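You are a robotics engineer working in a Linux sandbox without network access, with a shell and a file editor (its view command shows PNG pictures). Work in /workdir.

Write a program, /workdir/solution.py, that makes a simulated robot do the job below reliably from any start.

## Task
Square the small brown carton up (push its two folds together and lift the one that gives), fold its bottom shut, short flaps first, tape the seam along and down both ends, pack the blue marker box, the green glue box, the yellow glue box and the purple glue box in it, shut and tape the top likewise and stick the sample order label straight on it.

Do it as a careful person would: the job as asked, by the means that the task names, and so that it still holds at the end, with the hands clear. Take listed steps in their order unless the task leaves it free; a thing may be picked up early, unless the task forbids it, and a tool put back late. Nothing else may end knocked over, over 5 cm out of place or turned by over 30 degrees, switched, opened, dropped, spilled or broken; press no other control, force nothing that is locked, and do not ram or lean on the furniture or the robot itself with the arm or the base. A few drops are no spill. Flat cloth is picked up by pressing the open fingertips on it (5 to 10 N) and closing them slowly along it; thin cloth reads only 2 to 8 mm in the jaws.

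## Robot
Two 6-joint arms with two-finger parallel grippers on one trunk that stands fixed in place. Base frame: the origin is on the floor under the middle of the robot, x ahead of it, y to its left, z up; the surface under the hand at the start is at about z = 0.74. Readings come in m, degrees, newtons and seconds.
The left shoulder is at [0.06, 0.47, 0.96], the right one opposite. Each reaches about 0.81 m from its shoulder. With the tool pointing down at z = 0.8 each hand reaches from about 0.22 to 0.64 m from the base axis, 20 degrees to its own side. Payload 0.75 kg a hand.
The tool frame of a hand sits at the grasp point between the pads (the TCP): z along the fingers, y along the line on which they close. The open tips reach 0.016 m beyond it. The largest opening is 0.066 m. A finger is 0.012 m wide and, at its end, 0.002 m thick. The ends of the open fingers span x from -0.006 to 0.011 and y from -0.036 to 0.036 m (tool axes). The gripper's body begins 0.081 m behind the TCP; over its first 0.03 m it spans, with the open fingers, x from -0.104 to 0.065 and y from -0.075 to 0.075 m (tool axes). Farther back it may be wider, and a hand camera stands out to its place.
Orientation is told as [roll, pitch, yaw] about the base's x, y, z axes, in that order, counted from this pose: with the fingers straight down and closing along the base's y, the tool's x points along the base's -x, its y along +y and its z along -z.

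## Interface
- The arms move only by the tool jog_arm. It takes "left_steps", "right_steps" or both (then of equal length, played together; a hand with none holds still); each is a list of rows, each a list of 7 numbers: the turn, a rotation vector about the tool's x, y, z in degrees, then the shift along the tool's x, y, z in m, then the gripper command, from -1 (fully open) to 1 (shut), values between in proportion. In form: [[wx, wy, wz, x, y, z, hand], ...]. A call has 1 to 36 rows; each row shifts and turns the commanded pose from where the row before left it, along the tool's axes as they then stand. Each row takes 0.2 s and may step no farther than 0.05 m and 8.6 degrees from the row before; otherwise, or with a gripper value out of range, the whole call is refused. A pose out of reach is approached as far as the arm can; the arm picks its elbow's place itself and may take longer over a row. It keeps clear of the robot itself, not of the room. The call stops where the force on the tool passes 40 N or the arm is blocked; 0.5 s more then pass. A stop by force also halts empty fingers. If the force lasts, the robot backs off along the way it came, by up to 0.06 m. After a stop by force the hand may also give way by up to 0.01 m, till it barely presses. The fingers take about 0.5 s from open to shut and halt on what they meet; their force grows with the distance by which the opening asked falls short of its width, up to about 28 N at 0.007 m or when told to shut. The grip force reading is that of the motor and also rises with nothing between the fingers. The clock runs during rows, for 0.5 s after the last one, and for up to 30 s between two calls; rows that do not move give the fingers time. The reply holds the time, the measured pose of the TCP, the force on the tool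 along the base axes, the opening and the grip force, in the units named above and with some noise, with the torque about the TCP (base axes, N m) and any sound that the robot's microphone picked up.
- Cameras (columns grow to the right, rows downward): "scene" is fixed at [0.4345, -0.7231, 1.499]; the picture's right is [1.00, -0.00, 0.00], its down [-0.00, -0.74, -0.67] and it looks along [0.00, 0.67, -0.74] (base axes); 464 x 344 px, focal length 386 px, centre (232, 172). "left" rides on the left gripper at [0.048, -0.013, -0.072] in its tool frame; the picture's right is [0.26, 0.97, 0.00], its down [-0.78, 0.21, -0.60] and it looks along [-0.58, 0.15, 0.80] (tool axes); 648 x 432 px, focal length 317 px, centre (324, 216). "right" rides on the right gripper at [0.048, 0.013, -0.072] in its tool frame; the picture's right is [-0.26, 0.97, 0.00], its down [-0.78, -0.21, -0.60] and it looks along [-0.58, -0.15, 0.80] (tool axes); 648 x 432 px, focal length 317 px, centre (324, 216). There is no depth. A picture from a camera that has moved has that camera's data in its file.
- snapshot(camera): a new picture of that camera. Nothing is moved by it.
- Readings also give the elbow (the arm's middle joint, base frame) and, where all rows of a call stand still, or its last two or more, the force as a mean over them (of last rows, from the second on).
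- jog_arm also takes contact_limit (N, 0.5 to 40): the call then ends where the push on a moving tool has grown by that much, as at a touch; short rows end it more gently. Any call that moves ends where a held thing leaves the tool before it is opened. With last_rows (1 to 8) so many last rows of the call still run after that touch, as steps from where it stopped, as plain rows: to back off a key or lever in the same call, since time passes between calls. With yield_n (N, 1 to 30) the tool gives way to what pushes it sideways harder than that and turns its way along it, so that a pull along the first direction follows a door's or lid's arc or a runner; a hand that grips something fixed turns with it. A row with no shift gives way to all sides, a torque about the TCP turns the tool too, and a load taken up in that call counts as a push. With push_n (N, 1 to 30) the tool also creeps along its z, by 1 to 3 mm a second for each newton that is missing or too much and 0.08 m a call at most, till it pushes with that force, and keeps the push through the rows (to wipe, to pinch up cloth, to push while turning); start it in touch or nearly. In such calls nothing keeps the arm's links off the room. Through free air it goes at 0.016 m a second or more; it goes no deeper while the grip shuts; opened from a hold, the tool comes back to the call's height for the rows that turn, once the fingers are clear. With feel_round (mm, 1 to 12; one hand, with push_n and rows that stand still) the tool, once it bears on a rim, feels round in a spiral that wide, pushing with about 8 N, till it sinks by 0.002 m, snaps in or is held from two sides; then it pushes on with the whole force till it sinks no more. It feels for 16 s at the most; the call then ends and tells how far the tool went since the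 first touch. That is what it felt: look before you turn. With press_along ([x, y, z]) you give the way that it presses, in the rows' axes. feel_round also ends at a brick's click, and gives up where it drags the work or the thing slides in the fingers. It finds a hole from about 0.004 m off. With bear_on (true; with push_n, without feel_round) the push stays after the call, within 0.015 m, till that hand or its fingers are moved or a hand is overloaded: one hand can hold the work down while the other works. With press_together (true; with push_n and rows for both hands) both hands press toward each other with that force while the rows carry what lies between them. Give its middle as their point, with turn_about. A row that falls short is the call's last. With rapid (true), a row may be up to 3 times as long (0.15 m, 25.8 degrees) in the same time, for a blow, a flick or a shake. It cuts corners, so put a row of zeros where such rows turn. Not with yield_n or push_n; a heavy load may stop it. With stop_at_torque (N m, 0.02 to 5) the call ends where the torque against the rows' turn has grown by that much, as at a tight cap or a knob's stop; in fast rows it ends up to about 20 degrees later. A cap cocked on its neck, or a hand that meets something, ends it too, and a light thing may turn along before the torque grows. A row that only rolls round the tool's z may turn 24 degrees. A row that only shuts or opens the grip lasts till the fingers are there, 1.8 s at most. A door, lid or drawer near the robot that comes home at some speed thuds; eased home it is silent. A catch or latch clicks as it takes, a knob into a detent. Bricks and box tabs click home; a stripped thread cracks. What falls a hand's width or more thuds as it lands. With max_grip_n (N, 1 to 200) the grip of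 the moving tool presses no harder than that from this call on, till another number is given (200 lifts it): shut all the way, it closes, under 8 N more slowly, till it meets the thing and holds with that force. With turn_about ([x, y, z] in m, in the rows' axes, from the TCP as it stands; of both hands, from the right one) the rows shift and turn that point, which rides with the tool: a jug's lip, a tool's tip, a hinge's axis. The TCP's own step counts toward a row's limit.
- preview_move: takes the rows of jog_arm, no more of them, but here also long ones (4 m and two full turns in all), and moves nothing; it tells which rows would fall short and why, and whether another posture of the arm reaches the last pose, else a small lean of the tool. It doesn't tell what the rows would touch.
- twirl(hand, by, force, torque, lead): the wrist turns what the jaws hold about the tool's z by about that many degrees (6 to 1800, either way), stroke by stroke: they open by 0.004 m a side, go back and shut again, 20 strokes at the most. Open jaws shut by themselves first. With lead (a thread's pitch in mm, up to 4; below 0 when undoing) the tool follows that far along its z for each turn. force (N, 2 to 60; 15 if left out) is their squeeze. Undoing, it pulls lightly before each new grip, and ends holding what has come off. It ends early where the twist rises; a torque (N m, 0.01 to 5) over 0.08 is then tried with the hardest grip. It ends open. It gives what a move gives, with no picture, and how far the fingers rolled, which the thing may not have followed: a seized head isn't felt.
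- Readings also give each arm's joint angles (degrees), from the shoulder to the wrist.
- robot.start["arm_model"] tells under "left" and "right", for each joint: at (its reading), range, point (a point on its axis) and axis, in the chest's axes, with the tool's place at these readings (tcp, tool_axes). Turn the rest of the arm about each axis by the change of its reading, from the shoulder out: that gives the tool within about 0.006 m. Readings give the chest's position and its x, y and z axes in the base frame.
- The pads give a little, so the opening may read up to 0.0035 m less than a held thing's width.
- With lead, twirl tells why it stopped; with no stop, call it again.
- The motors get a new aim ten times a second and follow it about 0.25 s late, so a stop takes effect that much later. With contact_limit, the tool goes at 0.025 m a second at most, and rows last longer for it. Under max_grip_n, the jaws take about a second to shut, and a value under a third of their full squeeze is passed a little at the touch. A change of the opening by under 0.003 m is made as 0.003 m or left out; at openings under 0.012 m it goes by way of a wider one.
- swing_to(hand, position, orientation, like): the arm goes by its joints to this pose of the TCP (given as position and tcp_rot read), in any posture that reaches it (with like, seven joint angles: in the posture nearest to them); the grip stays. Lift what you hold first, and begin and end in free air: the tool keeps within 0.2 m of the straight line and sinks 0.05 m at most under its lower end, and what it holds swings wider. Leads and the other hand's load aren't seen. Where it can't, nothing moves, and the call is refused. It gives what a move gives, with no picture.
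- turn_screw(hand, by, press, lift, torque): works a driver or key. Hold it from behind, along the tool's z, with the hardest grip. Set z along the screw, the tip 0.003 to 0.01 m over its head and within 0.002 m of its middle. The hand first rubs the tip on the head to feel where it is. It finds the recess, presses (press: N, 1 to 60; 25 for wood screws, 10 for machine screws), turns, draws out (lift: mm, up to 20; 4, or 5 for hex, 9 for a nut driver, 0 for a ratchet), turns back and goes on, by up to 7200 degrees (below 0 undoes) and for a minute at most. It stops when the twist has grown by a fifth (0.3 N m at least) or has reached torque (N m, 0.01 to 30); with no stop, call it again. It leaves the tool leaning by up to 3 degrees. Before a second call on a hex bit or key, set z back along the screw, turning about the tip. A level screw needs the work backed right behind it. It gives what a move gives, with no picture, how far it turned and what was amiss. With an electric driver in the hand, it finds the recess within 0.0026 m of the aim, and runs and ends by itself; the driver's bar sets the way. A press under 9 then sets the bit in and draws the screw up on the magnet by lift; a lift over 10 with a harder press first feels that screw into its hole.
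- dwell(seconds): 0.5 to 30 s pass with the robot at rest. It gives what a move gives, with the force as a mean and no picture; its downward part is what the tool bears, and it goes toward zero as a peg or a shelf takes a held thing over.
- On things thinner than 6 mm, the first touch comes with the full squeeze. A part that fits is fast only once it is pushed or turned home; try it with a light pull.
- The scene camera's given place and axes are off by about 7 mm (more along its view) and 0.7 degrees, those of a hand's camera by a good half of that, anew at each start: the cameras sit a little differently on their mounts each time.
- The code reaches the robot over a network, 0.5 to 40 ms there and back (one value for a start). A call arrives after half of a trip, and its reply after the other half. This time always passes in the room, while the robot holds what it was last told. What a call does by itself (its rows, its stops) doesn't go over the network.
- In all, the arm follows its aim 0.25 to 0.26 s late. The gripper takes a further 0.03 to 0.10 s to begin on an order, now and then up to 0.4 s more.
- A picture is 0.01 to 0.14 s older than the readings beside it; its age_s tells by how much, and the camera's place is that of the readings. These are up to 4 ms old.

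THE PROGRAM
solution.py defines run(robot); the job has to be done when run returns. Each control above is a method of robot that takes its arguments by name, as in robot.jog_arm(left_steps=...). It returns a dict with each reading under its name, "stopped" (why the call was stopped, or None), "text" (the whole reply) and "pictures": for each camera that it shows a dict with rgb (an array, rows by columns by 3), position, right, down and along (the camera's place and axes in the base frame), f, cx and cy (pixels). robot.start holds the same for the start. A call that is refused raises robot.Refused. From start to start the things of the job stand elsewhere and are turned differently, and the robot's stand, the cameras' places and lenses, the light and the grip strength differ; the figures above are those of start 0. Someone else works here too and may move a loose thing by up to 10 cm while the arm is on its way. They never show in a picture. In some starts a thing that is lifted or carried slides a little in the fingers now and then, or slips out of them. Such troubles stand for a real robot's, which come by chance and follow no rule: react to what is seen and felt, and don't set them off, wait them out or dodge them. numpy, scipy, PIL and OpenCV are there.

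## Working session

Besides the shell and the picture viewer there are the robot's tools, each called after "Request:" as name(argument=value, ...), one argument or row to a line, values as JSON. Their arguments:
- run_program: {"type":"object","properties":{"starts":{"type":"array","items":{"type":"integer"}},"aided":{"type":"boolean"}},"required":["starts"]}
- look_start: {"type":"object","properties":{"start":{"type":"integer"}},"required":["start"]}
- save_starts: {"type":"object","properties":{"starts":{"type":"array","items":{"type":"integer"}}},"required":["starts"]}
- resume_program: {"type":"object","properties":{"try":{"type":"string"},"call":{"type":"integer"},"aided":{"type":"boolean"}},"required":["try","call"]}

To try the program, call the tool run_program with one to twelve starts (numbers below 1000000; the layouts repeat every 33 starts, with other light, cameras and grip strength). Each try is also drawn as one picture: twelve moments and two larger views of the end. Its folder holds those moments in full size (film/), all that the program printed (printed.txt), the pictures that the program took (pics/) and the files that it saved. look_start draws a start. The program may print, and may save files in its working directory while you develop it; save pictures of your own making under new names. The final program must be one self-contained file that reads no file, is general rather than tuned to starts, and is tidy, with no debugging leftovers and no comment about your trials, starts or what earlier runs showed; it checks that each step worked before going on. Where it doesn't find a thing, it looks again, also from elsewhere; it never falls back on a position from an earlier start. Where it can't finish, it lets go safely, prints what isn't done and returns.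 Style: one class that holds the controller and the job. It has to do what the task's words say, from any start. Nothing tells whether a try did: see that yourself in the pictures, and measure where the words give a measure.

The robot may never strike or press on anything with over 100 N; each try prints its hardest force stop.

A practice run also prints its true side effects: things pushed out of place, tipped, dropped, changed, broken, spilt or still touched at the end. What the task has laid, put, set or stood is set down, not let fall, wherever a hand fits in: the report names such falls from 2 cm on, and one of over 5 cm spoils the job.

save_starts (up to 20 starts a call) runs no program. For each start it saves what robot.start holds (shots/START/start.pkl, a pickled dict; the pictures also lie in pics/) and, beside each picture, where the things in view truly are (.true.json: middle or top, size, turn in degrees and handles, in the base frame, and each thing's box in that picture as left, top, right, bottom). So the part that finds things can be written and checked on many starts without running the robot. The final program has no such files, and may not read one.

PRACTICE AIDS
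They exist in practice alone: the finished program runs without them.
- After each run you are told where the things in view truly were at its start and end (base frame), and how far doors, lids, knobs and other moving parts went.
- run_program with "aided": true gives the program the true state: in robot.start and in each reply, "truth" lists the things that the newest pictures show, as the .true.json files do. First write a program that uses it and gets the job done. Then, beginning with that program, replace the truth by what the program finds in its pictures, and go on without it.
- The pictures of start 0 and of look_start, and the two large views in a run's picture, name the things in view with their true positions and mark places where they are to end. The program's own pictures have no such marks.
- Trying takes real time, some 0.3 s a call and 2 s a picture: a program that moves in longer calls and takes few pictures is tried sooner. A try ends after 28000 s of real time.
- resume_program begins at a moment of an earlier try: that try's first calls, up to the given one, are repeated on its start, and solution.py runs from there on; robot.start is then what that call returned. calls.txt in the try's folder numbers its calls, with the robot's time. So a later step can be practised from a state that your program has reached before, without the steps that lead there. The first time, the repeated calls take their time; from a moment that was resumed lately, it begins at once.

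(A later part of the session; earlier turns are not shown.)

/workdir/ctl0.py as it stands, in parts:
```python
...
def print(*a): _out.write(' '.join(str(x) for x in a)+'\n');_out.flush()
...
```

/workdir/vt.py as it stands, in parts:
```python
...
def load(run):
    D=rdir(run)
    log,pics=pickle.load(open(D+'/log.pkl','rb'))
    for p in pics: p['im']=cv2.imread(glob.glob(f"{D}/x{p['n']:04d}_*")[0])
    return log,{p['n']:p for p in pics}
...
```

Request:
run_program(
  starts=[400,401,402,403,404,405,406,407,408,409,410,411],
)

```text
start 400: the program ran to its end; ended at 1073 s after 547 calls; force stops 0; side effects: none; picture: runs/144_start400/film.png
truly, at the start (base frame, m): small brown carton middle [0.271, -0.051, 0.742], turned -68.0 degrees; blue marker box middle [0.542, 0.165, 0.76], turned 76.0 degrees; small brown carton inside top [0.229, -0.068, 0.828], turned -68.0 degrees; green glue box middle [0.379, 0.209, 0.761], turned 136.0 degrees; yellow glue box middle [0.251, 0.18, 0.754], turned -118.0 degrees; purple glue box middle [0.357, 0.354, 0.754], turned 30.0 degrees; sample order label middle [0.411, -0.394, 0.815], turned -80.0 degrees; small brown carton left wall middle [0.257, -0.018, 0.749], turned to 2.0 degrees (shut 90.0, open 0.0); small brown carton left bottom flap middle [0.174, -0.053, 0.749], turned to 0.0 degrees (shut 90.0, open 0.0); small brown carton front bottom flap middle [0.184, -0.087, 0.742], turned to 0.0 degrees (shut 90.0, open 0.0); small brown carton back wall middle [0.335, -0.208, 0.752], turned to 178.0 degrees (shut 90.0, open 0.0); small brown carton back bottom flap middle [0.249, -0.244, 0.752], turned to 0.0 degrees (shut 90.0, open 0.0); small brown carton left top flap middle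 [0.34, 0.016, 0.749], turned to 0.0 degrees (shut 90.0, open 0.0); small brown carton front top flap middle [0.357, -0.015, 0.742], turned to 0.0 degrees (shut 90.0, open 0.0); small brown carton back top flap middle [0.422, -0.172, 0.752], turned to 0.0 degrees (shut 90.0, open 0.0); label feeder middle [0.437, -0.389, 0.777], turned -80.0 degrees
truly, at the end (base frame, m): small brown carton middle [0.359, -0.135, 0.792], turned 160.0 degrees; sample order label middle [0.37, -0.091, 0.844], turned -110.0 degrees; label feeder middle [0.437, -0.389, 0.777], turned -80.0 degrees; blue tape gun middle [0.414, -0.565, 0.769], turned 18.0 degrees; small brown carton front top flap middle [0.374, -0.094, 0.843], turned to 90.7 degrees (shut 90.0, open 0.0)
truly, parts that move: small brown carton left wall turns from 90 (shut) to 0 (open) degrees: 2 at the start, 2 to 132.9 on the way, 88.5 at the end; small brown carton left bottom flap turns from 90 (shut) to 0 (open) degrees: 0 at the start, -0.5 to 172 on the way, 89.9 at the end; small brown carton front bottom flap turns from 90 (shut) to 0 (open) degrees: 0 at the start, -0.6 to 90.7 on the way, 90.1 at the end; small brown carton back wall turns from 90 (shut) to 0 (open) degrees: 178 at the start, 47.1 to 178 on the way, 91.5 at the end; small brown carton back bottom flap turns from 90 (shut) to 0 (open) degrees: 0 at the start, 0 to 90.7 on the way, 90.2 at the end; small brown carton left top flap turns from 90 (shut) to 0 (open) degrees: 0 at the start, -40.2 to 172 on the way, 103.7 at the end; small brown carton front top flap turns from 90 (shut) to 0 (open) degrees: 0 at the start, -41.6 to 90.7 on the way, 90.7 at the end; small brown carton back top flap turns from 90 (shut) to 0 (open) degrees: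 0 at the start, -40 to 90.7 on the way, 90.6 at the end
The carton is packed, taped and labelled.

start 401: the program ran to its end; ended at 1150 s after 584 calls; force stops 0; side effects: none; picture: runs/144_start401/film.png
truly, at the start (base frame, m): small brown carton middle [0.344, 0.073, 0.742], turned -75.0 degrees; blue marker box middle [0.618, 0.383, 0.76], turned 100.0 degrees; small brown carton inside top [0.301, 0.062, 0.828], turned -75.0 degrees; green glue box middle [0.552, 0.028, 0.761], turned -62.0 degrees; yellow glue box middle [0.323, 0.303, 0.754], turned -103.0 degrees; purple glue box middle [0.266, 0.462, 0.754], turned 16.0 degrees; sample order label middle [0.385, -0.283, 0.815], turned -86.0 degrees; small brown carton back bottom flap middle [0.297, -0.115, 0.752], turned to 0.0 degrees (shut 90.0, open 0.0); small brown carton front bottom flap middle [0.254, 0.05, 0.742], turned to 0.0 degrees (shut 90.0, open 0.0); small brown carton back wall middle [0.387, -0.091, 0.752], turned to 178.0 degrees (shut 90.0, open 0.0); small brown carton left bottom flap middle [0.248, 0.085, 0.749], turned to 0.0 degrees (shut 90.0, open 0.0); small brown carton left wall middle [0.335, 0.107, 0.749], turned to 2.0 degrees (shut 90.0, open 0.0); small brown carton back top flap middle [0.478, -0.067, 0.752], turned to 0.0 degrees (shut 90.0, open 0.0); small brown carton front top flap middle [0.435, 0.097, 0.742], turned to 0.0 degrees (shut 90.0, open 0.0); small brown carton left top flap middle [0.422, 0.13, 0.749], turned to 0.0 degrees (shut 90.0, open 0.0); small brown carton right top flap middle [0.483, -0.102, 0.745], turned to -0.0 degrees (shut 90.0, open 0.0)
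truly, at the end (base frame, m): small brown carton middle [0.346, -0.132, 0.792], turned 158.0 degrees; sample order label middle [0.36, -0.087, 0.845], turned -111.0 degrees; label feeder middle [0.411, -0.281, 0.777], turned -86.0 degrees; blue tape gun middle [0.48, -0.476, 0.769], turned 16.0 degrees; small brown carton front top flap middle [0.362, -0.092, 0.843], turned to 90.6 degrees (shut 90.0, open 0.0)
truly, parts that move: small brown carton back bottom flap turns from 90 (shut) to 0 (open) degrees: 0 at the start, 0 to 90.6 on the way, 90.2 at the end; small brown carton front bottom flap turns from 90 (shut) to 0 (open) degrees: 0 at the start, -1.1 to 90.6 on the way, 90.2 at the end; small brown carton back wall turns from 90 (shut) to 0 (open) degrees: 178 at the start, 46.2 to 178 on the way, 92.2 at the end; small brown carton left bottom flap turns from 90 (shut) to 0 (open) degrees: 0 at the start, 0 to 172 on the way, 89.9 at the end; small brown carton left wall turns from 90 (shut) to 0 (open) degrees: 2 at the start, 2 to 133.8 on the way, 87.8 at the end; small brown carton back top flap turns from 90 (shut) to 0 (open) degrees: 0 at the start, -42.1 to 90.6 on the way, 90.5 at the end; small brown carton front top flap turns from 90 (shut) to 0 (open) degrees: 0 at the start, -39.6 to 90.6 on the way, 90.6 at the end; small brown carton left top flap turns from 90 (shut) to 0 (open) degrees: 0 at the start, -41.4 to 172 on the way, 103.7 at the end
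Trying to pack the blue box: stopped in row 5 (left hand): the held thing left the tool; the commanded pose is now the measured one
Trying to tape the top: stopped in row 2 (right hand): the held thing left the tool; the commanded pose is now the measured one
The carton is packed, taped and labelled.

start 402: the program ran to its end; ended at 1117 s after 562 calls; force stops 0; side effects: none; picture: runs/144_start402/film.png
truly, at the start (base frame, m): small brown carton middle [0.308, -0.011, 0.742], turned -79.0 degrees; blue marker box middle [0.537, 0.167, 0.76], turned -83.0 degrees; small brown carton inside top [0.265, -0.02, 0.828], turned -79.0 degrees; green glue box middle [0.481, 0.433, 0.761], turned 70.0 degrees; yellow glue box middle [0.326, 0.203, 0.754], turned -54.0 degrees; purple glue box middle [0.312, 0.34, 0.754], turned -74.0 degrees; sample order label middle [0.44, -0.351, 0.815], turned -83.0 degrees; small brown carton left wall middle [0.301, 0.024, 0.749], turned to 2.0 degrees (shut 90.0, open 0.0); small brown carton front bottom flap middle [0.216, -0.029, 0.742], turned to 0.0 degrees (shut 90.0, open 0.0); small brown carton left bottom flap middle [0.213, 0.006, 0.749], turned to 0.0 degrees (shut 90.0, open 0.0); small brown carton back wall middle [0.342, -0.177, 0.752], turned to 178.0 degrees (shut 90.0, open 0.0); small brown carton back bottom flap middle [0.25, -0.196, 0.752], turned to 0.0 degrees (shut 90.0, open 0.0); small brown carton left top flap middle [0.39, 0.042, 0.749], turned to 0.0 degrees (shut 90.0, open 0.0); small brown carton front top flap middle [0.4, 0.008, 0.742], turned to 0.0 degrees (shut 90.0, open 0.0); small brown carton back top flap middle [0.434, -0.159, 0.752], turned to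 0.0 degrees (shut 90.0, open 0.0); label feeder middle [0.466, -0.348, 0.777], turned -83.0 degrees
truly, at the end (base frame, m): small brown carton middle [0.357, -0.138, 0.792], turned 159.0 degrees; sample order label middle [0.37, -0.097, 0.845], turned -112.0 degrees; label feeder middle [0.466, -0.348, 0.777], turned -83.0 degrees; blue tape gun middle [0.459, -0.529, 0.769], turned 13.0 degrees; small brown carton front top flap middle [0.372, -0.098, 0.843], turned to 90.6 degrees (shut 90.0, open 0.0); small brown carton left top flap middle [0.459, -0.086, 0.831], turned to 101.5 degrees (shut 90.0, open 0.0)
truly, parts that move: small brown carton left wall turns from 90 (shut) to 0 (open) degrees: 2 at the start, 2 to 133.3 on the way, 88.1 at the end; small brown carton front bottom flap turns from 90 (shut) to 0 (open) degrees: 0 at the start, -0.5 to 90.7 on the way, 90.2 at the end; small brown carton left bottom flap turns from 90 (shut) to 0 (open) degrees: 0 at the start, -0.5 to 172 on the way, 89.9 at the end; small brown carton back wall turns from 90 (shut) to 0 (open) degrees: 178 at the start, 46.7 to 178 on the way, 91.9 at the end; small brown carton back bottom flap turns from 90 (shut) to 0 (open) degrees: 0 at the start, 0 to 90.7 on the way, 90.2 at the end; small brown carton left top flap turns from 90 (shut) to 0 (open) degrees: 0 at the start, -41 to 168.8 on the way, 101.5 at the end; small brown carton front top flap turns from 90 (shut) to 0 (open) degrees: 0 at the start, -36.4 to 90.6 on the way, 90.6 at the end; small brown carton back top flap turns from 90 (shut) to 0 (open) degrees: 0 at the start, -45.3 to 90.7 on the way, 90.5 at the end
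Trying to pack the yellow box: the yellow is not where it was
Trying to stick the label on: the label is not where it was
The carton is packed, taped and labelled.

start 403: the program ran to its end; ended at 1064 s after 530 calls; force stops 0; side effects: none; picture: runs/144_start403/film.png
truly, at the start (base frame, m): small brown carton middle [0.38, 0.125, 0.742], turned -90.0 degrees; blue marker box middle [0.518, 0.299, 0.76], turned -13.0 degrees; small brown carton inside top [0.335, 0.125, 0.828], turned -90.0 degrees; green glue box middle [0.532, 0.497, 0.761], turned 172.0 degrees; yellow glue box middle [0.351, 0.32, 0.754], turned 148.0 degrees; purple glue box middle [0.382, 0.445, 0.754], turned 72.0 degrees; sample order label middle [0.475, -0.26, 0.815], turned -90.0 degrees; small brown carton back bottom flap middle [0.286, -0.045, 0.752], turned to 0.0 degrees (shut 90.0, open 0.0); small brown carton front bottom flap middle [0.286, 0.125, 0.742], turned to 0.0 degrees (shut 90.0, open 0.0); small brown carton back wall middle [0.38, -0.045, 0.752], turned to 178.0 degrees (shut 90.0, open 0.0); small brown carton left bottom flap middle [0.29, 0.16, 0.749], turned to 0.0 degrees (shut 90.0, open 0.0); small brown carton left wall middle [0.38, 0.16, 0.749], turned to 2.0 degrees (shut 90.0, open 0.0); small brown carton back top flap middle [0.474, -0.045, 0.752], turned to 0.0 degrees (shut 90.0, open 0.0); small brown carton front top flap middle [0.474, 0.125, 0.742], turned to 0.0 degrees (shut 90.0, open 0.0); small brown carton left top flap middle [0.47, 0.16, 0.749], turned to 0.0 degrees (shut 90.0, open 0.0); label feeder middle [0.501, -0.26, 0.777], turned -90.0 degrees
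truly, at the end (base frame, m): small brown carton middle [0.358, -0.137, 0.792], turned 159.0 degrees; sample order label middle [0.373, -0.091, 0.845], turned -111.0 degrees; blue tape gun middle [0.4, -0.392, 0.769], turned 1.0 degrees; label feeder middle [0.501, -0.26, 0.777], turned -90.0 degrees; small brown carton front top flap middle [0.374, -0.097, 0.843], turned to 90.6 degrees (shut 90.0, open 0.0)
truly, parts that move: small brown carton back bottom flap turns from 90 (shut) to 0 (open) degrees: 0 at the start, 0 to 90.6 on the way, 90.2 at the end; small brown carton front bottom flap turns from 90 (shut) to 0 (open) degrees: 0 at the start, -0.3 to 90.7 on the way, 90.2 at the end; small brown carton back wall turns from 90 (shut) to 0 (open) degrees: 178 at the start, 47.3 to 178 on the way, 92.2 at the end; small brown carton left bottom flap turns from 90 (shut) to 0 (open) degrees: 0 at the start, -0.3 to 172 on the way, 89.9 at the end; small brown carton left wall turns from 90 (shut) to 0 (open) degrees: 2 at the start, 2 to 132.7 on the way, 87.8 at the end; small brown carton back top flap turns from 90 (shut) to 0 (open) degrees: 0 at the start, -42.4 to 90.6 on the way, 90.5 at the end; small brown carton front top flap turns from 90 (shut) to 0 (open) degrees: 0 at the start, -39.6 to 90.6 on the way, 90.6 at the end; small brown carton left top flap turns from 90 (shut) to 0 (open) degrees: 0 at the start, -39.6 to 172 on the way, 104 at the end
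The carton is packed, taped and labelled.

start 404: the program ran to its end; ended at 1135 s after 551 calls; force stops 0; side effects: none; picture: runs/144_start404/film.png
truly, at the start (base frame, m): small brown carton middle [0.48, 0.075, 0.742], turned -90.0 degrees; blue marker box middle [0.575, 0.28, 0.76], turned -1.0 degrees; small brown carton inside top [0.435, 0.075, 0.828], turned -90.0 degrees; green glue box middle [0.538, 0.397, 0.761], turned -121.0 degrees; yellow glue box middle [0.338, 0.269, 0.754], turned 132.0 degrees; purple glue box middle [0.355, 0.446, 0.754], turned -113.0 degrees; sample order label middle [0.575, -0.31, 0.815], turned -90.0 degrees; small brown carton back bottom flap middle [0.386, -0.095, 0.752], turned to 0.0 degrees (shut 90.0, open 0.0); small brown carton right bottom flap middle [0.39, -0.13, 0.745], turned to -0.0 degrees (shut 90.0, open 0.0); small brown carton front bottom flap middle [0.386, 0.075, 0.742], turned to 0.0 degrees (shut 90.0, open 0.0); small brown carton left bottom flap middle [0.39, 0.11, 0.749], turned to 0.0 degrees (shut 90.0, open 0.0); small brown carton back wall middle [0.48, -0.095, 0.752], turned to 178.0 degrees (shut 90.0, open 0.0); small brown carton right wall middle [0.48, -0.13, 0.745], turned to 2.0 degrees (shut 90.0, open 0.0); small brown carton left wall middle [0.48, 0.11, 0.749], turned to 2.0 degrees (shut 90.0, open 0.0); small brown carton left top flap middle [0.57, 0.11, 0.749], turned to 0.0 degrees (shut 90.0, open 0.0); small brown carton back top flap middle [0.574, -0.095, 0.752], turned to 0.0 degrees (shut 90.0, open 0.0)
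truly, at the end (base frame, m): small brown carton middle [0.341, -0.128, 0.792], turned 159.0 degrees; sample order label middle [0.355, -0.083, 0.845], turned -111.0 degrees; blue tape gun middle [0.507, -0.442, 0.769], turned 10.0 degrees; small brown carton front top flap middle [0.357, -0.088, 0.843], turned to 90.5 degrees (shut 90.0, open 0.0); label feeder middle [0.601, -0.31, 0.777], turned -90.0 degrees
truly, parts that move: small brown carton back bottom flap turns from 90 (shut) to 0 (open) degrees: 0 at the start, 0 to 90.6 on the way, 90 at the end; small brown carton right bottom flap turns from 90 (shut) to 0 (open) degrees: -0 at the start, -1 to 172 on the way, 89.9 at the end; small brown carton front bottom flap turns from 90 (shut) to 0 (open) degrees: 0 at the start, 0 to 90.6 on the way, 90.2 at the end; small brown carton left bottom flap turns from 90 (shut) to 0 (open) degrees: 0 at the start, -0.2 to 172 on the way, 89.9 at the end; small brown carton back wall turns from 90 (shut) to 0 (open) degrees: 178 at the start, 45.4 to 178 on the way, 92.2 at the end; small brown carton right wall turns from 90 (shut) to 0 (open) degrees: 2 at the start, 2 to 134.6 on the way, 87.8 at the end; small brown carton left wall turns from 90 (shut) to 0 (open) degrees: 2 at the start, 2 to 134.6 on the way, 87.8 at the end; small brown carton left top flap turns from 90 (shut) to 0 (open) degrees: 0 at the start, -39.7 to 165.1 on the way, 99.4 at the end
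Trying to make room: stopped in row 11 (left hand): the held thing left the tool; the commanded pose is now the measured one
Trying to make room: stopped in row 6 (left hand): the held thing left the tool; the commanded pose is now the measured one
The carton is packed, taped and labelled.

start 405: the program ran to its end; ended at 1071 s after 547 calls; force stops 0; side effects: none; picture: runs/144_start405/film.png
truly, at the start (base frame, m): small brown carton middle [0.38, 0.075, 0.742], turned -90.0 degrees; blue marker box middle [0.521, 0.247, 0.76], turned -169.0 degrees; small brown carton inside top [0.335, 0.075, 0.828], turned -90.0 degrees; green glue box middle [0.562, 0.35, 0.761], turned -173.0 degrees; yellow glue box middle [0.227, 0.336, 0.754], turned -101.0 degrees; purple glue box middle [0.381, 0.401, 0.754], turned 3.0 degrees; sample order label middle [0.475, -0.31, 0.815], turned -90.0 degrees; small brown carton back bottom flap middle [0.286, -0.095, 0.752], turned to 0.0 degrees (shut 90.0, open 0.0); small brown carton front bottom flap middle [0.286, 0.075, 0.742], turned to 0.0 degrees (shut 90.0, open 0.0); small brown carton back wall middle [0.38, -0.095, 0.752], turned to 178.0 degrees (shut 90.0, open 0.0); small brown carton left bottom flap middle [0.29, 0.11, 0.749], turned to 0.0 degrees (shut 90.0, open 0.0); small brown carton left top flap middle [0.47, 0.11, 0.749], turned to 0.0 degrees (shut 90.0, open 0.0); small brown carton left wall middle [0.38, 0.11, 0.749], turned to 2.0 degrees (shut 90.0, open 0.0); small brown carton back top flap middle [0.474, -0.095, 0.752], turned to 0.0 degrees (shut 90.0, open 0.0); small brown carton front top flap middle [0.474, 0.075, 0.742], turned to 0.0 degrees (shut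 90.0, open 0.0)
truly, at the end (base frame, m): small brown carton middle [0.356, -0.141, 0.792], turned 159.0 degrees; sample order label middle [0.368, -0.097, 0.845], turned -111.0 degrees; blue tape gun middle [0.392, -0.447, 0.769], turned 10.0 degrees; label feeder middle [0.501, -0.31, 0.777], turned -90.0 degrees; small brown carton front top flap middle [0.371, -0.1, 0.843], turned to 90.6 degrees (shut 90.0, open 0.0); small brown carton left top flap middle [0.458, -0.089, 0.829], turned to 103.8 degrees (shut 90.0, open 0.0)
truly, parts that move: small brown carton back bottom flap turns from 90 (shut) to 0 (open) degrees: 0 at the start, 0 to 90.6 on the way, 90.2 at the end; small brown carton front bottom flap turns from 90 (shut) to 0 (open) degrees: 0 at the start, -0.7 to 90.6 on the way, 90.2 at the end; small brown carton back wall turns from 90 (shut) to 0 (open) degrees: 178 at the start, 47.9 to 178 on the way, 92.2 at the end; small brown carton left bottom flap turns from 90 (shut) to 0 (open) degrees: 0 at the start, 0 to 172 on the way, 89.9 at the end; small brown carton left top flap turns from 90 (shut) to 0 (open) degrees: 0 at the start, -39.2 to 172 on the way, 103.8 at the end; small brown carton left wall turns from 90 (shut) to 0 (open) degrees: 2 at the start, 2 to 132.1 on the way, 87.8 at the end; small brown carton back top flap turns from 90 (shut) to 0 (open) degrees: 0 at the start, -41.3 to 90.6 on the way, 90.5 at the end; small brown carton front top flap turns from 90 (shut) to 0 (open) degrees: 0 at the start, -39.6 to 90.6 on the way, 90.6 at the end
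The carton is packed, taped and labelled.

start 406: the program ran to its end; ended at 1226 s after 635 calls; force stops 0; side effects: none; picture: runs/144_start406/film.png
truly, at the start (base frame, m): small brown carton middle [0.514, -0.007, 0.742], turned -90.0 degrees; blue marker box middle [0.581, 0.208, 0.76], turned -157.0 degrees; small brown carton inside top [0.47, -0.007, 0.828], turned -90.0 degrees; green glue box middle [0.377, 0.303, 0.761], turned -11.0 degrees; yellow glue box middle [0.364, 0.178, 0.754], turned 53.0 degrees; purple glue box middle [0.322, -0.038, 0.754], turned -84.0 degrees; sample order label middle [0.476, -0.378, 0.815], turned -103.0 degrees; small brown carton back bottom flap middle [0.419, -0.176, 0.752], turned to 0.0 degrees (shut 90.0, open 0.0); small brown carton left bottom flap middle [0.425, 0.029, 0.749], turned to 0.0 degrees (shut 90.0, open 0.0); small brown carton front bottom flap middle [0.421, -0.006, 0.742], turned to 0.0 degrees (shut 90.0, open 0.0); small brown carton back wall middle [0.513, -0.177, 0.752], turned to 178.0 degrees (shut 90.0, open 0.0); small brown carton left wall middle [0.515, 0.028, 0.749], turned to 2.0 degrees (shut 90.0, open 0.0); label feeder middle [0.501, -0.384, 0.777], turned -103.0 degrees; small brown carton back top flap middle [0.607, -0.178, 0.752], turned to 0.0 degrees (shut 90.0, open 0.0); small brown carton left top flap middle [0.605, 0.027, 0.749], turned to 0.0 degrees (shut 90.0, open 0.0); small brown carton right top flap middle [0.603, -0.213, 0.745], turned to -0.0 degrees (shut 90.0, open 0.0)
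truly, at the end (base frame, m): small brown carton middle [0.361, -0.135, 0.792], turned 160.0 degrees; sample order label middle [0.375, -0.093, 0.845], turned -110.0 degrees; label feeder middle [0.501, -0.384, 0.777], turned -103.0 degrees; small brown carton front top flap middle [0.376, -0.095, 0.843], turned to 90.6 degrees (shut 90.0, open 0.0); blue tape gun middle [0.492, -0.586, 0.769], turned -4.0 degrees
truly, parts that move: small brown carton back bottom flap turns from 90 (shut) to 0 (open) degrees: 0 at the start, 0 to 90.6 on the way, 90.2 at the end; small brown carton left bottom flap turns from 90 (shut) to 0 (open) degrees: 0 at the start, -1 to 172 on the way, 89.9 at the end; small brown carton front bottom flap turns from 90 (shut) to 0 (open) degrees: 0 at the start, -0.9 to 90.7 on the way, 90.2 at the end; small brown carton back wall turns from 90 (shut) to 0 (open) degrees: 178 at the start, 45 to 178 on the way, 92 at the end; small brown carton left wall turns from 90 (shut) to 0 (open) degrees: 2 at the start, 2 to 135 on the way, 88 at the end; small brown carton back top flap turns from 90 (shut) to 0 (open) degrees: 0 at the start, -42.5 to 90.6 on the way, 90.5 at the end; small brown carton left top flap turns from 90 (shut) to 0 (open) degrees: 0 at the start, -42.4 to 172 on the way, 104 at the end; small brown carton right top flap turns from 90 (shut) to 0 (open) degrees: -0 at the start, -40.9 to 167.9 on the way, 101.3 at the end
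Trying to square the carton up: the carton is not square
Trying to square the carton up: the carton is not square
The carton is packed, taped and labelled.

start 407: the program ran to its end; ended at 1009 s after 527 calls; force stops 0; side effects: none; picture: runs/144_start407/film.png
truly, at the start (base frame, m): small brown carton middle [0.453, 0.017, 0.742], turned -76.0 degrees; blue marker box middle [0.481, 0.221, 0.76], turned -152.0 degrees; small brown carton inside top [0.41, 0.007, 0.828], turned -76.0 degrees; green glue box middle [0.397, 0.38, 0.761], turned 55.0 degrees; yellow glue box middle [0.31, 0.233, 0.754], turned 153.0 degrees; purple glue box middle [0.576, 0.459, 0.754], turned 148.0 degrees; sample order label middle [0.524, -0.334, 0.815], turned -96.0 degrees; small brown carton left wall middle [0.445, 0.052, 0.749], turned to 2.0 degrees (shut 90.0, open 0.0); small brown carton front bottom flap middle [0.362, -0.005, 0.742], turned to 0.0 degrees (shut 90.0, open 0.0); small brown carton left bottom flap middle [0.357, 0.03, 0.749], turned to 0.0 degrees (shut 90.0, open 0.0); small brown carton left top flap middle [0.532, 0.073, 0.749], turned to 0.0 degrees (shut 90.0, open 0.0); small brown carton back bottom flap middle [0.403, -0.17, 0.752], turned to 0.0 degrees (shut 90.0, open 0.0); small brown carton front top flap middle [0.544, 0.04, 0.742], turned to 0.0 degrees (shut 90.0, open 0.0); small brown carton back wall middle [0.494, -0.147, 0.752], turned to 178.0 degrees (shut 90.0, open 0.0); small brown carton back top flap middle [0.585, -0.125, 0.752], turned to 0.0 degrees (shut 90.0, open 0.0)
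truly, at the end (base frame, m): small brown carton middle [0.355, -0.134, 0.792], turned 158.0 degrees; sample order label middle [0.368, -0.093, 0.845], turned -110.0 degrees; label feeder middle [0.55, -0.337, 0.777], turned -96.0 degrees; blue tape gun middle [0.513, -0.542, 0.769], turned 20.0 degrees; small brown carton front top flap middle [0.371, -0.094, 0.843], turned to 90.7 degrees (shut 90.0, open 0.0)
truly, parts that move: small brown carton left wall turns from 90 (shut) to 0 (open) degrees: 2 at the start, 2 to 134.8 on the way, 88.4 at the end; small brown carton front bottom flap turns from 90 (shut) to 0 (open) degrees: 0 at the start, -1.2 to 90.7 on the way, 90.1 at the end; small brown carton left bottom flap turns from 90 (shut) to 0 (open) degrees: 0 at the start, -0.3 to 172 on the way, 89.9 at the end; small brown carton left top flap turns from 90 (shut) to 0 (open) degrees: 0 at the start, -41.1 to 172 on the way, 103.5 at the end; small brown carton back bottom flap turns from 90 (shut) to 0 (open) degrees: 0 at the start, 0 to 90.7 on the way, 90.2 at the end; small brown carton front top flap turns from 90 (shut) to 0 (open) degrees: 0 at the start, -40.9 to 90.7 on the way, 90.7 at the end; small brown carton back wall turns from 90 (shut) to 0 (open) degrees: 178 at the start, 45.2 to 178 on the way, 91.6 at the end; small brown carton back top flap turns from 90 (shut) to 0 (open) degrees: 0 at the start, -43.9 to 90.7 on the way, 90.6 at the end
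The carton is packed, taped and labelled.

start 408: the program ran to its end; ended at 1016 s after 514 calls; force stops 0; side effects: none; picture: runs/144_start408/film.png
truly, at the start (base frame, m): small brown carton middle [0.48, 0.025, 0.742], turned -90.0 degrees; blue marker box middle [0.478, 0.425, 0.76], turned -148.0 degrees; small brown carton inside top [0.435, 0.025, 0.828], turned -90.0 degrees; green glue box middle [0.656, 0.23, 0.761], turned -87.0 degrees; yellow glue box middle [0.472, 0.227, 0.754], turned -110.0 degrees; purple glue box middle [0.334, 0.335, 0.754], turned -61.0 degrees; sample order label middle [0.575, -0.36, 0.815], turned -90.0 degrees; small brown carton back bottom flap middle [0.386, -0.145, 0.752], turned to 0.0 degrees (shut 90.0, open 0.0); small brown carton front bottom flap middle [0.386, 0.025, 0.742], turned to 0.0 degrees (shut 90.0, open 0.0); small brown carton left bottom flap middle [0.39, 0.06, 0.749], turned to 0.0 degrees (shut 90.0, open 0.0); small brown carton back wall middle [0.48, -0.145, 0.752], turned to 178.0 degrees (shut 90.0, open 0.0); small brown carton left wall middle [0.48, 0.06, 0.749], turned to 2.0 degrees (shut 90.0, open 0.0); small brown carton back top flap middle [0.574, -0.145, 0.752], turned to 0.0 degrees (shut 90.0, open 0.0); small brown carton front top flap middle [0.574, 0.025, 0.742], turned to 0.0 degrees (shut 90.0, open 0.0); small brown carton left top flap middle [0.57, 0.06, 0.749], turned to 0.0 degrees (shut 90.0, open 0.0); label feeder middle [0.601, -0.36, 0.777], turned -90.0 degrees
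truly, at the end (base frame, m): small brown carton middle [0.357, -0.136, 0.792], turned 160.0 degrees; sample order label middle [0.371, -0.091, 0.844], turned -110.0 degrees; blue tape gun middle [0.495, -0.496, 0.769], turned 9.0 degrees; small brown carton front top flap middle [0.372, -0.095, 0.842], turned to 90.8 degrees (shut 90.0, open 0.0); label feeder middle [0.601, -0.36, 0.777], turned -90.0 degrees
truly, parts that move: small brown carton back bottom flap turns from 90 (shut) to 0 (open) degrees: 0 at the start, 0 to 90.8 on the way, 90.2 at the end; small brown carton front bottom flap turns from 90 (shut) to 0 (open) degrees: 0 at the start, -1.5 to 90.8 on the way, 90.2 at the end; small brown carton left bottom flap turns from 90 (shut) to 0 (open) degrees: 0 at the start, 0 to 172 on the way, 89.9 at the end; small brown carton back wall turns from 90 (shut) to 0 (open) degrees: 178 at the start, 46.9 to 178 on the way, 91.1 at the end; small brown carton left wall turns from 90 (shut) to 0 (open) degrees: 2 at the start, 2 to 133.1 on the way, 88.9 at the end; small brown carton back top flap turns from 90 (shut) to 0 (open) degrees: 0 at the start, -41.1 to 90.8 on the way, 90.7 at the end; small brown carton front top flap turns from 90 (shut) to 0 (open) degrees: 0 at the start, -39.1 to 90.8 on the way, 90.8 at the end; small brown carton left top flap turns from 90 (shut) to 0 (open) degrees: 0 at the start, -39.5 to 172 on the way, 103.6 at the end
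The carton is packed, taped and labelled.

start 409: the program ran to its end; ended at 1070 s after 561 calls; force stops 0; side effects: none; picture: runs/144_start409/film.png
truly, at the start (base frame, m): small brown carton middle [0.48, 0.075, 0.742], turned -90.0 degrees; blue marker box middle [0.534, 0.261, 0.76], turned 159.0 degrees; green glue box middle [0.647, 0.401, 0.761], turned 89.0 degrees; yellow glue box middle [0.415, 0.478, 0.754], turned 133.0 degrees; purple glue box middle [0.543, 0.452, 0.754], turned -76.0 degrees; sample order label middle [0.575, -0.31, 0.815], turned -90.0 degrees; small brown carton back bottom flap middle [0.386, -0.095, 0.752], turned to 0.0 degrees (shut 90.0, open 0.0); small brown carton back wall middle [0.48, -0.095, 0.752], turned to 178.0 degrees (shut 90.0, open 0.0); small brown carton front bottom flap middle [0.386, 0.075, 0.742], turned to 0.0 degrees (shut 90.0, open 0.0); small brown carton left bottom flap middle [0.39, 0.11, 0.749], turned to 0.0 degrees (shut 90.0, open 0.0); small brown carton left wall middle [0.48, 0.11, 0.749], turned to 2.0 degrees (shut 90.0, open 0.0); small brown carton back top flap middle [0.574, -0.095, 0.752], turned to 0.0 degrees (shut 90.0, open 0.0); small brown carton front top flap middle [0.574, 0.075, 0.742], turned to 0.0 degrees (shut 90.0, open 0.0); small brown carton left top flap middle [0.57, 0.11, 0.749], turned to 0.0 degrees (shut 90.0, open 0.0); label feeder middle [0.601, -0.31, 0.777], turned -90.0 degrees
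truly, at the end (base frame, m): small brown carton middle [0.363, -0.055, 0.792], turned 144.0 degrees; blue marker box middle [0.392, 0.014, 0.806], turned 54.0 degrees; small brown carton inside top [0.414, 0.015, 0.748], turned 144.0 degrees; yellow glue box middle [0.453, 0.059, 0.761], turned 144.0 degrees; purple glue box middle [0.425, -0.023, 0.761], turned 56.0 degrees; sample order label middle [0.575, -0.31, 0.815], turned -90.0 degrees; blue tape gun middle [0.499, -0.443, 0.769], turned 10.0 degrees; small brown carton back top flap middle [0.468, 0.1, 0.884], turned to -18.4 degrees (shut 90.0, open 0.0); small brown carton front top flap middle [0.355, -0.066, 0.884], turned to -19.1 degrees (shut 90.0, open 0.0); label feeder middle [0.601, -0.31, 0.777], turned -90.0 degrees
truly, parts that move: small brown carton back bottom flap turns from 90 (shut) to 0 (open) degrees: 0 at the start, 0 to 90.6 on the way, 90.1 at the end; small brown carton back wall turns from 90 (shut) to 0 (open) degrees: 178 at the start, 45.7 to 178 on the way, 92.2 at the end; small brown carton front bottom flap turns from 90 (shut) to 0 (open) degrees: 0 at the start, -0.1 to 90.7 on the way, 90.2 at the end; small brown carton left bottom flap turns from 90 (shut) to 0 (open) degrees: 0 at the start, 0 to 172 on the way, 89.7 at the end; small brown carton left wall turns from 90 (shut) to 0 (open) degrees: 2 at the start, 2 to 134.3 on the way, 87.8 at the end; small brown carton back top flap turns from 90 (shut) to 0 (open) degrees: 0 at the start, -38.3 to 1.3 on the way, -18.4 at the end; small brown carton front top flap turns from 90 (shut) to 0 (open) degrees: 0 at the start, -39.3 to 3.4 on the way, -19.1 at the end; small brown carton left top flap turns from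 90 (shut) to 0 (open) degrees: 0 at the start, -39.3 to 137.4 on the way, 83.5 at the end
Trying to pack the green box: the green is not where it was
Trying to fold the short top flaps: something is in the way of a short flap
Trying to fold the short top flaps: something is in the way of a short flap
Trying to fold the short top flaps: something is in the way of a short flap
Trying to fold the short top flaps: something is in the way of a short flap
Trying to fold the short top flaps: something is in the way of a short flap
Trying to fold the short top flaps: something is in the way of a short flap
Trying to fold the short top flaps: something is in the way of a short flap
Trying to fold the short top flaps: something is in the way of a short flap
Not done: fold the short top flaps; fold the long top flaps; tape the top; put the gun back; stick the label on; rub the label down; take the hands away

start 410: the program ran to its end; ended at 1024 s after 530 calls; force stops 0; side effects: none; picture: runs/144_start410/film.png
truly, at the start (base frame, m): small brown carton middle [0.339, -0.06, 0.742], turned -99.0 degrees; blue marker box middle [0.543, 0.085, 0.76], turned 76.0 degrees; small brown carton inside top [0.295, -0.053, 0.828], turned -99.0 degrees; green glue box middle [0.322, 0.299, 0.761], turned -16.0 degrees; yellow glue box middle [0.313, 0.15, 0.754], turned 157.0 degrees; purple glue box middle [0.527, 0.339, 0.754], turned -82.0 degrees; sample order label middle [0.503, -0.378, 0.815], turned -84.0 degrees; small brown carton left wall middle [0.344, -0.025, 0.749], turned to 2.0 degrees (shut 90.0, open 0.0); small brown carton left top flap middle [0.433, -0.039, 0.749], turned to 0.0 degrees (shut 90.0, open 0.0); small brown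 carton front top flap middle [0.432, -0.074, 0.742], turned to 0.0 degrees (shut 90.0, open 0.0); small brown carton left bottom flap middle [0.255, -0.011, 0.749], turned to 0.0 degrees (shut 90.0, open 0.0); small brown carton back wall middle [0.313, -0.228, 0.752], turned to 178.0 degrees (shut 90.0, open 0.0); small brown carton back top flap middle [0.406, -0.242, 0.752], turned to 0.0 degrees (shut 90.0, open 0.0); small brown carton back bottom flap middle [0.22, -0.213, 0.752], turned to 0.0 degrees (shut 90.0, open 0.0); label feeder middle [0.529, -0.376, 0.777], turned -84.0 degrees; leaflet middle [0.73, -0.1, 0.873], turned -93.0 degrees
truly, at the end (base frame, m): small brown carton middle [0.363, -0.132, 0.792], turned 159.0 degrees; sample order label middle [0.378, -0.089, 0.845], turned -110.0 degrees; label feeder middle [0.529, -0.376, 0.777], turned -84.0 degrees; blue tape gun middle [0.42, -0.578, 0.769], turned 17.0 degrees; small brown carton front top flap middle [0.379, -0.091, 0.843], turned to 90.7 degrees (shut 90.0, open 0.0)
truly, parts that move: small brown carton left wall turns from 90 (shut) to 0 (open) degrees: 2 at the start, 2 to 133.6 on the way, 88.3 at the end; small brown carton left top flap turns from 90 (shut) to 0 (open) degrees: 0 at the start, -41.6 to 172 on the way, 103.6 at the end; small brown carton front top flap turns from 90 (shut) to 0 (open) degrees: 0 at the start, -36.1 to 90.7 on the way, 90.7 at the end; small brown carton left bottom flap turns from 90 (shut) to 0 (open) degrees: 0 at the start, 0 to 168.8 on the way, 89.9 at the end; small brown carton back wall turns from 90 (shut) to 0 (open) degrees: 178 at the start, 46.4 to 178 on the way, 91.7 at the end; small brown carton back top flap turns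 from 90 (shut) to 0 (open) degrees: 0 at the start, -47.1 to 90.7 on the way, 90.6 at the end; small brown carton back bottom flap turns from 90 (shut) to 0 (open) degrees: 0 at the start, 0 to 90.7 on the way, 90.2 at the end; small brown carton right top flap turns from 90 (shut) to 0 (open) degrees: -0 at the start, -41.4 to 172 on the way, 103.6 at the end
The carton is packed, taped and labelled.

start 411: the program ran to its end; ended at 1057 s after 531 calls; force stops 0; side effects: none; picture: runs/144_start411/film.png
truly, at the start (base frame, m): small brown carton middle [0.411, 0.04, 0.742], turned -75.0 degrees; blue marker box middle [0.644, 0.133, 0.76], turned -18.0 degrees; small brown carton inside top [0.368, 0.029, 0.828], turned -75.0 degrees; green glue box middle [0.691, 0.393, 0.761], turned -167.0 degrees; yellow glue box middle [0.385, 0.25, 0.754], turned 104.0 degrees; purple glue box middle [0.488, 0.458, 0.754], turned -69.0 degrees; sample order label middle [0.628, -0.34, 0.815], turned -66.0 degrees; small brown carton front bottom flap middle [0.32, 0.016, 0.742], turned to 0.0 degrees (shut 90.0, open 0.0); small brown carton left bottom flap middle [0.315, 0.051, 0.749], turned to 0.0 degrees (shut 90.0, open 0.0); small brown carton back bottom flap middle [0.364, -0.148, 0.752], turned to 0.0 degrees (shut 90.0, open 0.0); small brown carton left wall middle [0.402, 0.074, 0.749], turned to 2.0 degrees (shut 90.0, open 0.0); small brown carton back wall middle [0.455, -0.124, 0.752], turned to 178.0 degrees (shut 90.0, open 0.0); small brown carton front top flap middle [0.502, 0.064, 0.742], turned to 0.0 degrees (shut 90.0, open 0.0); small brown carton left top flap middle [0.489, 0.097, 0.749], turned to 0.0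 degrees (shut 90.0, open 0.0); small brown carton back top flap middle [0.546, -0.1, 0.752], turned to 0.0 degrees (shut 90.0, open 0.0)
truly, at the end (base frame, m): small brown carton middle [0.361, -0.13, 0.792], turned 160.0 degrees; sample order label middle [0.373, -0.086, 0.845], turned -110.0 degrees; small brown carton front top flap middle [0.375, -0.09, 0.843], turned to 90.6 degrees (shut 90.0, open 0.0); blue tape gun middle [0.563, -0.527, 0.769], turned 3.0 degrees
truly, parts that move: small brown carton front bottom flap turns from 90 (shut) to 0 (open) degrees: 0 at the start, -0.1 to 90.7 on the way, 90.1 at the end; small brown carton left bottom flap turns from 90 (shut) to 0 (open) degrees: 0 at the start, 0 to 172 on the way, 89.9 at the end; small brown carton back bottom flap turns from 90 (shut) to 0 (open) degrees: 0 at the start, 0 to 90.6 on the way, 90.1 at the end; small brown carton left wall turns from 90 (shut) to 0 (open) degrees: 2 at the start, 2 to 134.4 on the way, 87.8 at the end; small brown carton back wall turns from 90 (shut) to 0 (open) degrees: 178 at the start, 45.6 to 178 on the way, 92.2 at the end; small brown carton front top flap turns from 90 (shut) to 0 (open) degrees: 0 at the start, -40.3 to 90.6 on the way, 90.6 at the end; small brown carton left top flap turns from 90 (shut) to 0 (open) degrees: 0 at the start, -39.1 to 172 on the way, 103.6 at the end; small brown carton back top flap turns from 90 (shut) to 0 (open) degrees: 0 at the start, -41.8 to 90.6 on the way, 90.5 at the end
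Trying to pack the purple box: the purple is not where it was
The carton is packed, taped and labelled.
```

```bash
cd /workdir; for d in runs/144_*; do echo "--- $d"; cut -c1-130 $d/printed.txt; done; cat ends.py
```

```text
--- runs/144_start400
The carton is packed, taped and labelled.
--- runs/144_start401
Trying to pack the blue box: stopped in row 5 (left hand): the held thing left the tool; the commanded pose is now the measured on
Trying to tape the top: stopped in row 2 (right hand): the held thing left the tool; the commanded pose is now the measured one
The carton is packed, taped and labelled.
--- runs/144_start402
Trying to pack the yellow box: the yellow is not where it was
Trying to stick the label on: the label is not where it was
The carton is packed, taped and labelled.
--- runs/144_start403
The carton is packed, taped and labelled.
--- runs/144_start404
Trying to make room: stopped in row 11 (left hand): the held thing left the tool; the commanded pose is now the measured one
Trying to make room: stopped in row 6 (left hand): the held thing left the tool; the commanded pose is now the measured one
The carton is packed, taped and labelled.
--- runs/144_start405
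The carton is packed, taped and labelled.
--- runs/144_start406
Trying to square the carton up: the carton is not square
Trying to square the carton up: the carton is not square
The carton is packed, taped and labelled.
--- runs/144_start407
The carton is packed, taped and labelled.
--- runs/144_start408
The carton is packed, taped and labelled.
--- runs/144_start409
Trying to pack the green box: the green is not where it was
Trying to fold the short top flaps: something is in the way of a short flap
Trying to fold the short top flaps: something is in the way of a short flap
Trying to fold the short top flaps: something is in the way of a short flap
Trying to fold the short top flaps: something is in the way of a short flap
Trying to fold the short top flaps: something is in the way of a short flap
Trying to fold the short top flaps: something is in the way of a short flap
Trying to fold the short top flaps: something is in the way of a short flap
Trying to fold the short top flaps: something is in the way of a short flap
Not done: fold the short top flaps; fold the long top flaps; tape the top; put the gun back; stick the label on; rub the label dow
--- runs/144_start410
The carton is packed, taped and labelled.
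--- runs/144_start411
Trying to pack the purple box: the purple is not where it was
The carton is packed, taped and labelled.
"""ends.py RUN : last own left-hand picture + last film frame of every start of a run"""
import sys,glob,cv2,numpy as np
I=[]
for d in sorted(glob.glob(f'runs/{sys.argv[1]}_start*')):
    f=sorted(glob.glob(d+'/pics/*_left.png'),key=lambda p:int(p.split('/')[-1].split('_')[0]))
    fs=sorted(glob.glob(d+'/film/*.png'))
    a=cv2.resize(cv2.imread(f[-1]),(390,260),interpolation=cv2.INTER_AREA);cv2.putText(a,d.split('start')[1],(3,16),0,.6,(0,255,255),2)
    I.append(a)
cols=3
I+=[I[0]*0]*(-len(I)%cols)
cv2.imwrite('v/a.png',np.vstack([np.hstack(I[k:k+cols]) for k in range(0,len(I),cols)]))
```

```bash
cd /workdir && ls runs/144_start409/pics/*_left.png | sed 's/.*pics\///; s/_left.png//' | sort -n | tr '\n' ' '; grep -n "" runs/144_start409/calls.txt | sed -n '1,3p'; python3 - <<'E'
import glob,json,cv2,numpy as np
F=sorted(glob.glob('/workdir/runs/144_start409/pics/*_left.png'),key=lambda p:int(p.split('/')[-1].split('_')[0]))
S=[]
for f in F:
    j=json.load(open(f[:-4]+'.json'));p=j.get('position')
    if abs(p[0]-.36)<.03 and abs(p[1]-.055)<.04 and p[2]>1.14: S.append(f)
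print(S)
I=[]
for f in S[-8:]:
    a=cv2.imread(f)[90:350,170:490];a=cv2.resize(a,None,fx=1.2,fy=1.2);cv2.putText(a,f.split('/')[-1][:3],(3,16),0,.6,(0,255,255),2);I.append(a)
I+=[I[0]*0]*(-len(I)%4)
cv2.imwrite('/workdir/v/a.png',np.vstack([np.hstack(I[k:k+4]) for k in range(0,len(I),4)]))
E
```

```text
000 007 011 014 017 021 024 028 031 035 039 042 048 054 059 067 070 075 092 129 152 167 180 202 240 274 295 300 304 308 311 322 330 332 336 340 343 354 356 360 372 377 380 384 387 395 402 404 407 411 415 418 426 429 448 469 490 511 532 553 574 1:1 2.6 s jog_arm
2:2 3.3 s swing_to
3:3 6.6 s jog_arm
['/workdir/runs/144_start409/pics/322_left.png', '/workdir/runs/144_start409/pics/330_left.png', '/workdir/runs/144_start409/pics/354_left.png', '/workdir/runs/144_start409/pics/395_left.png', '/workdir/runs/144_start409/pics/402_left.png', '/workdir/runs/144_start409/pics/404_left.png', '/workdir/runs/144_start409/pics/426_left.png', '/workdir/runs/144_start409/pics/429_left.png']
```

View /workdir/v/a.png

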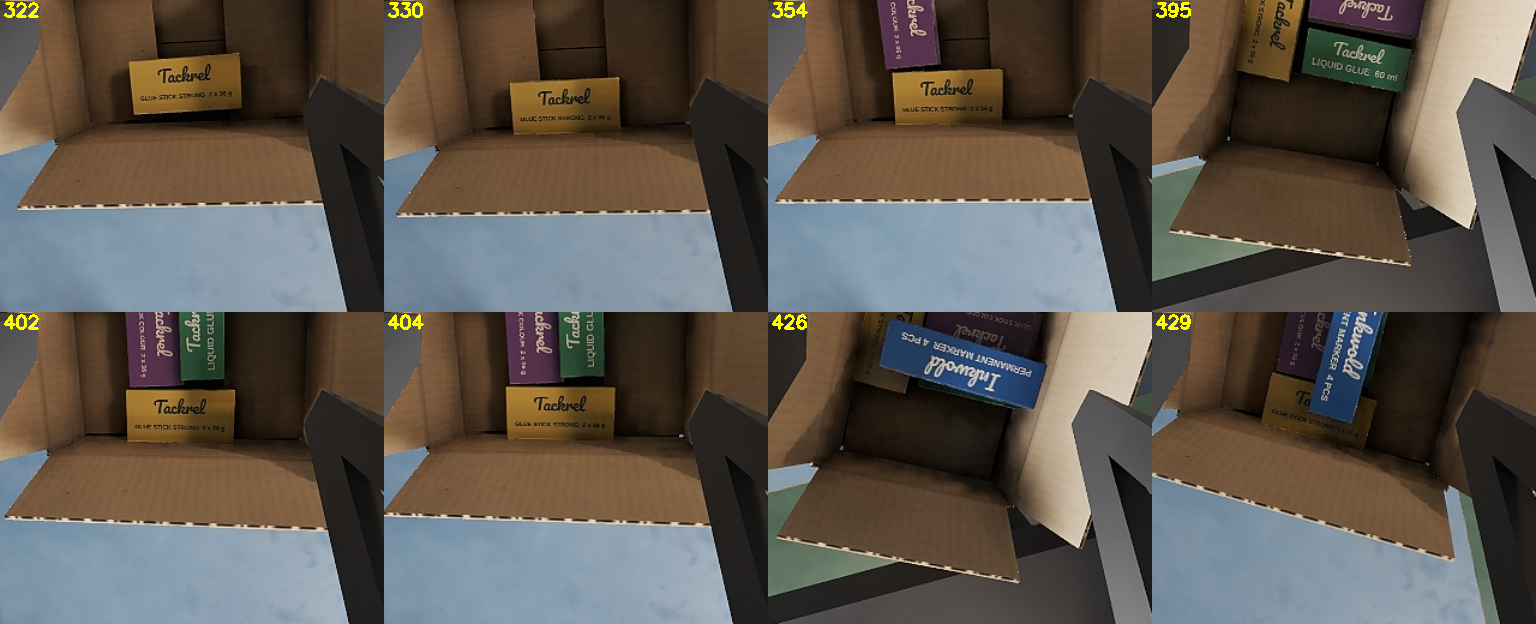

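```bash
cd /workdir && cmp solution.py final_b.py && echo same && python3 ends.py 144 && ls runs | tail -15
```

```text
same
143_start373
143_start374
143_start375
144_start400
144_start401
144_start402
144_start403
144_start404
144_start405
144_start406
144_start407
144_start408
144_start409
144_start410
144_start411
```

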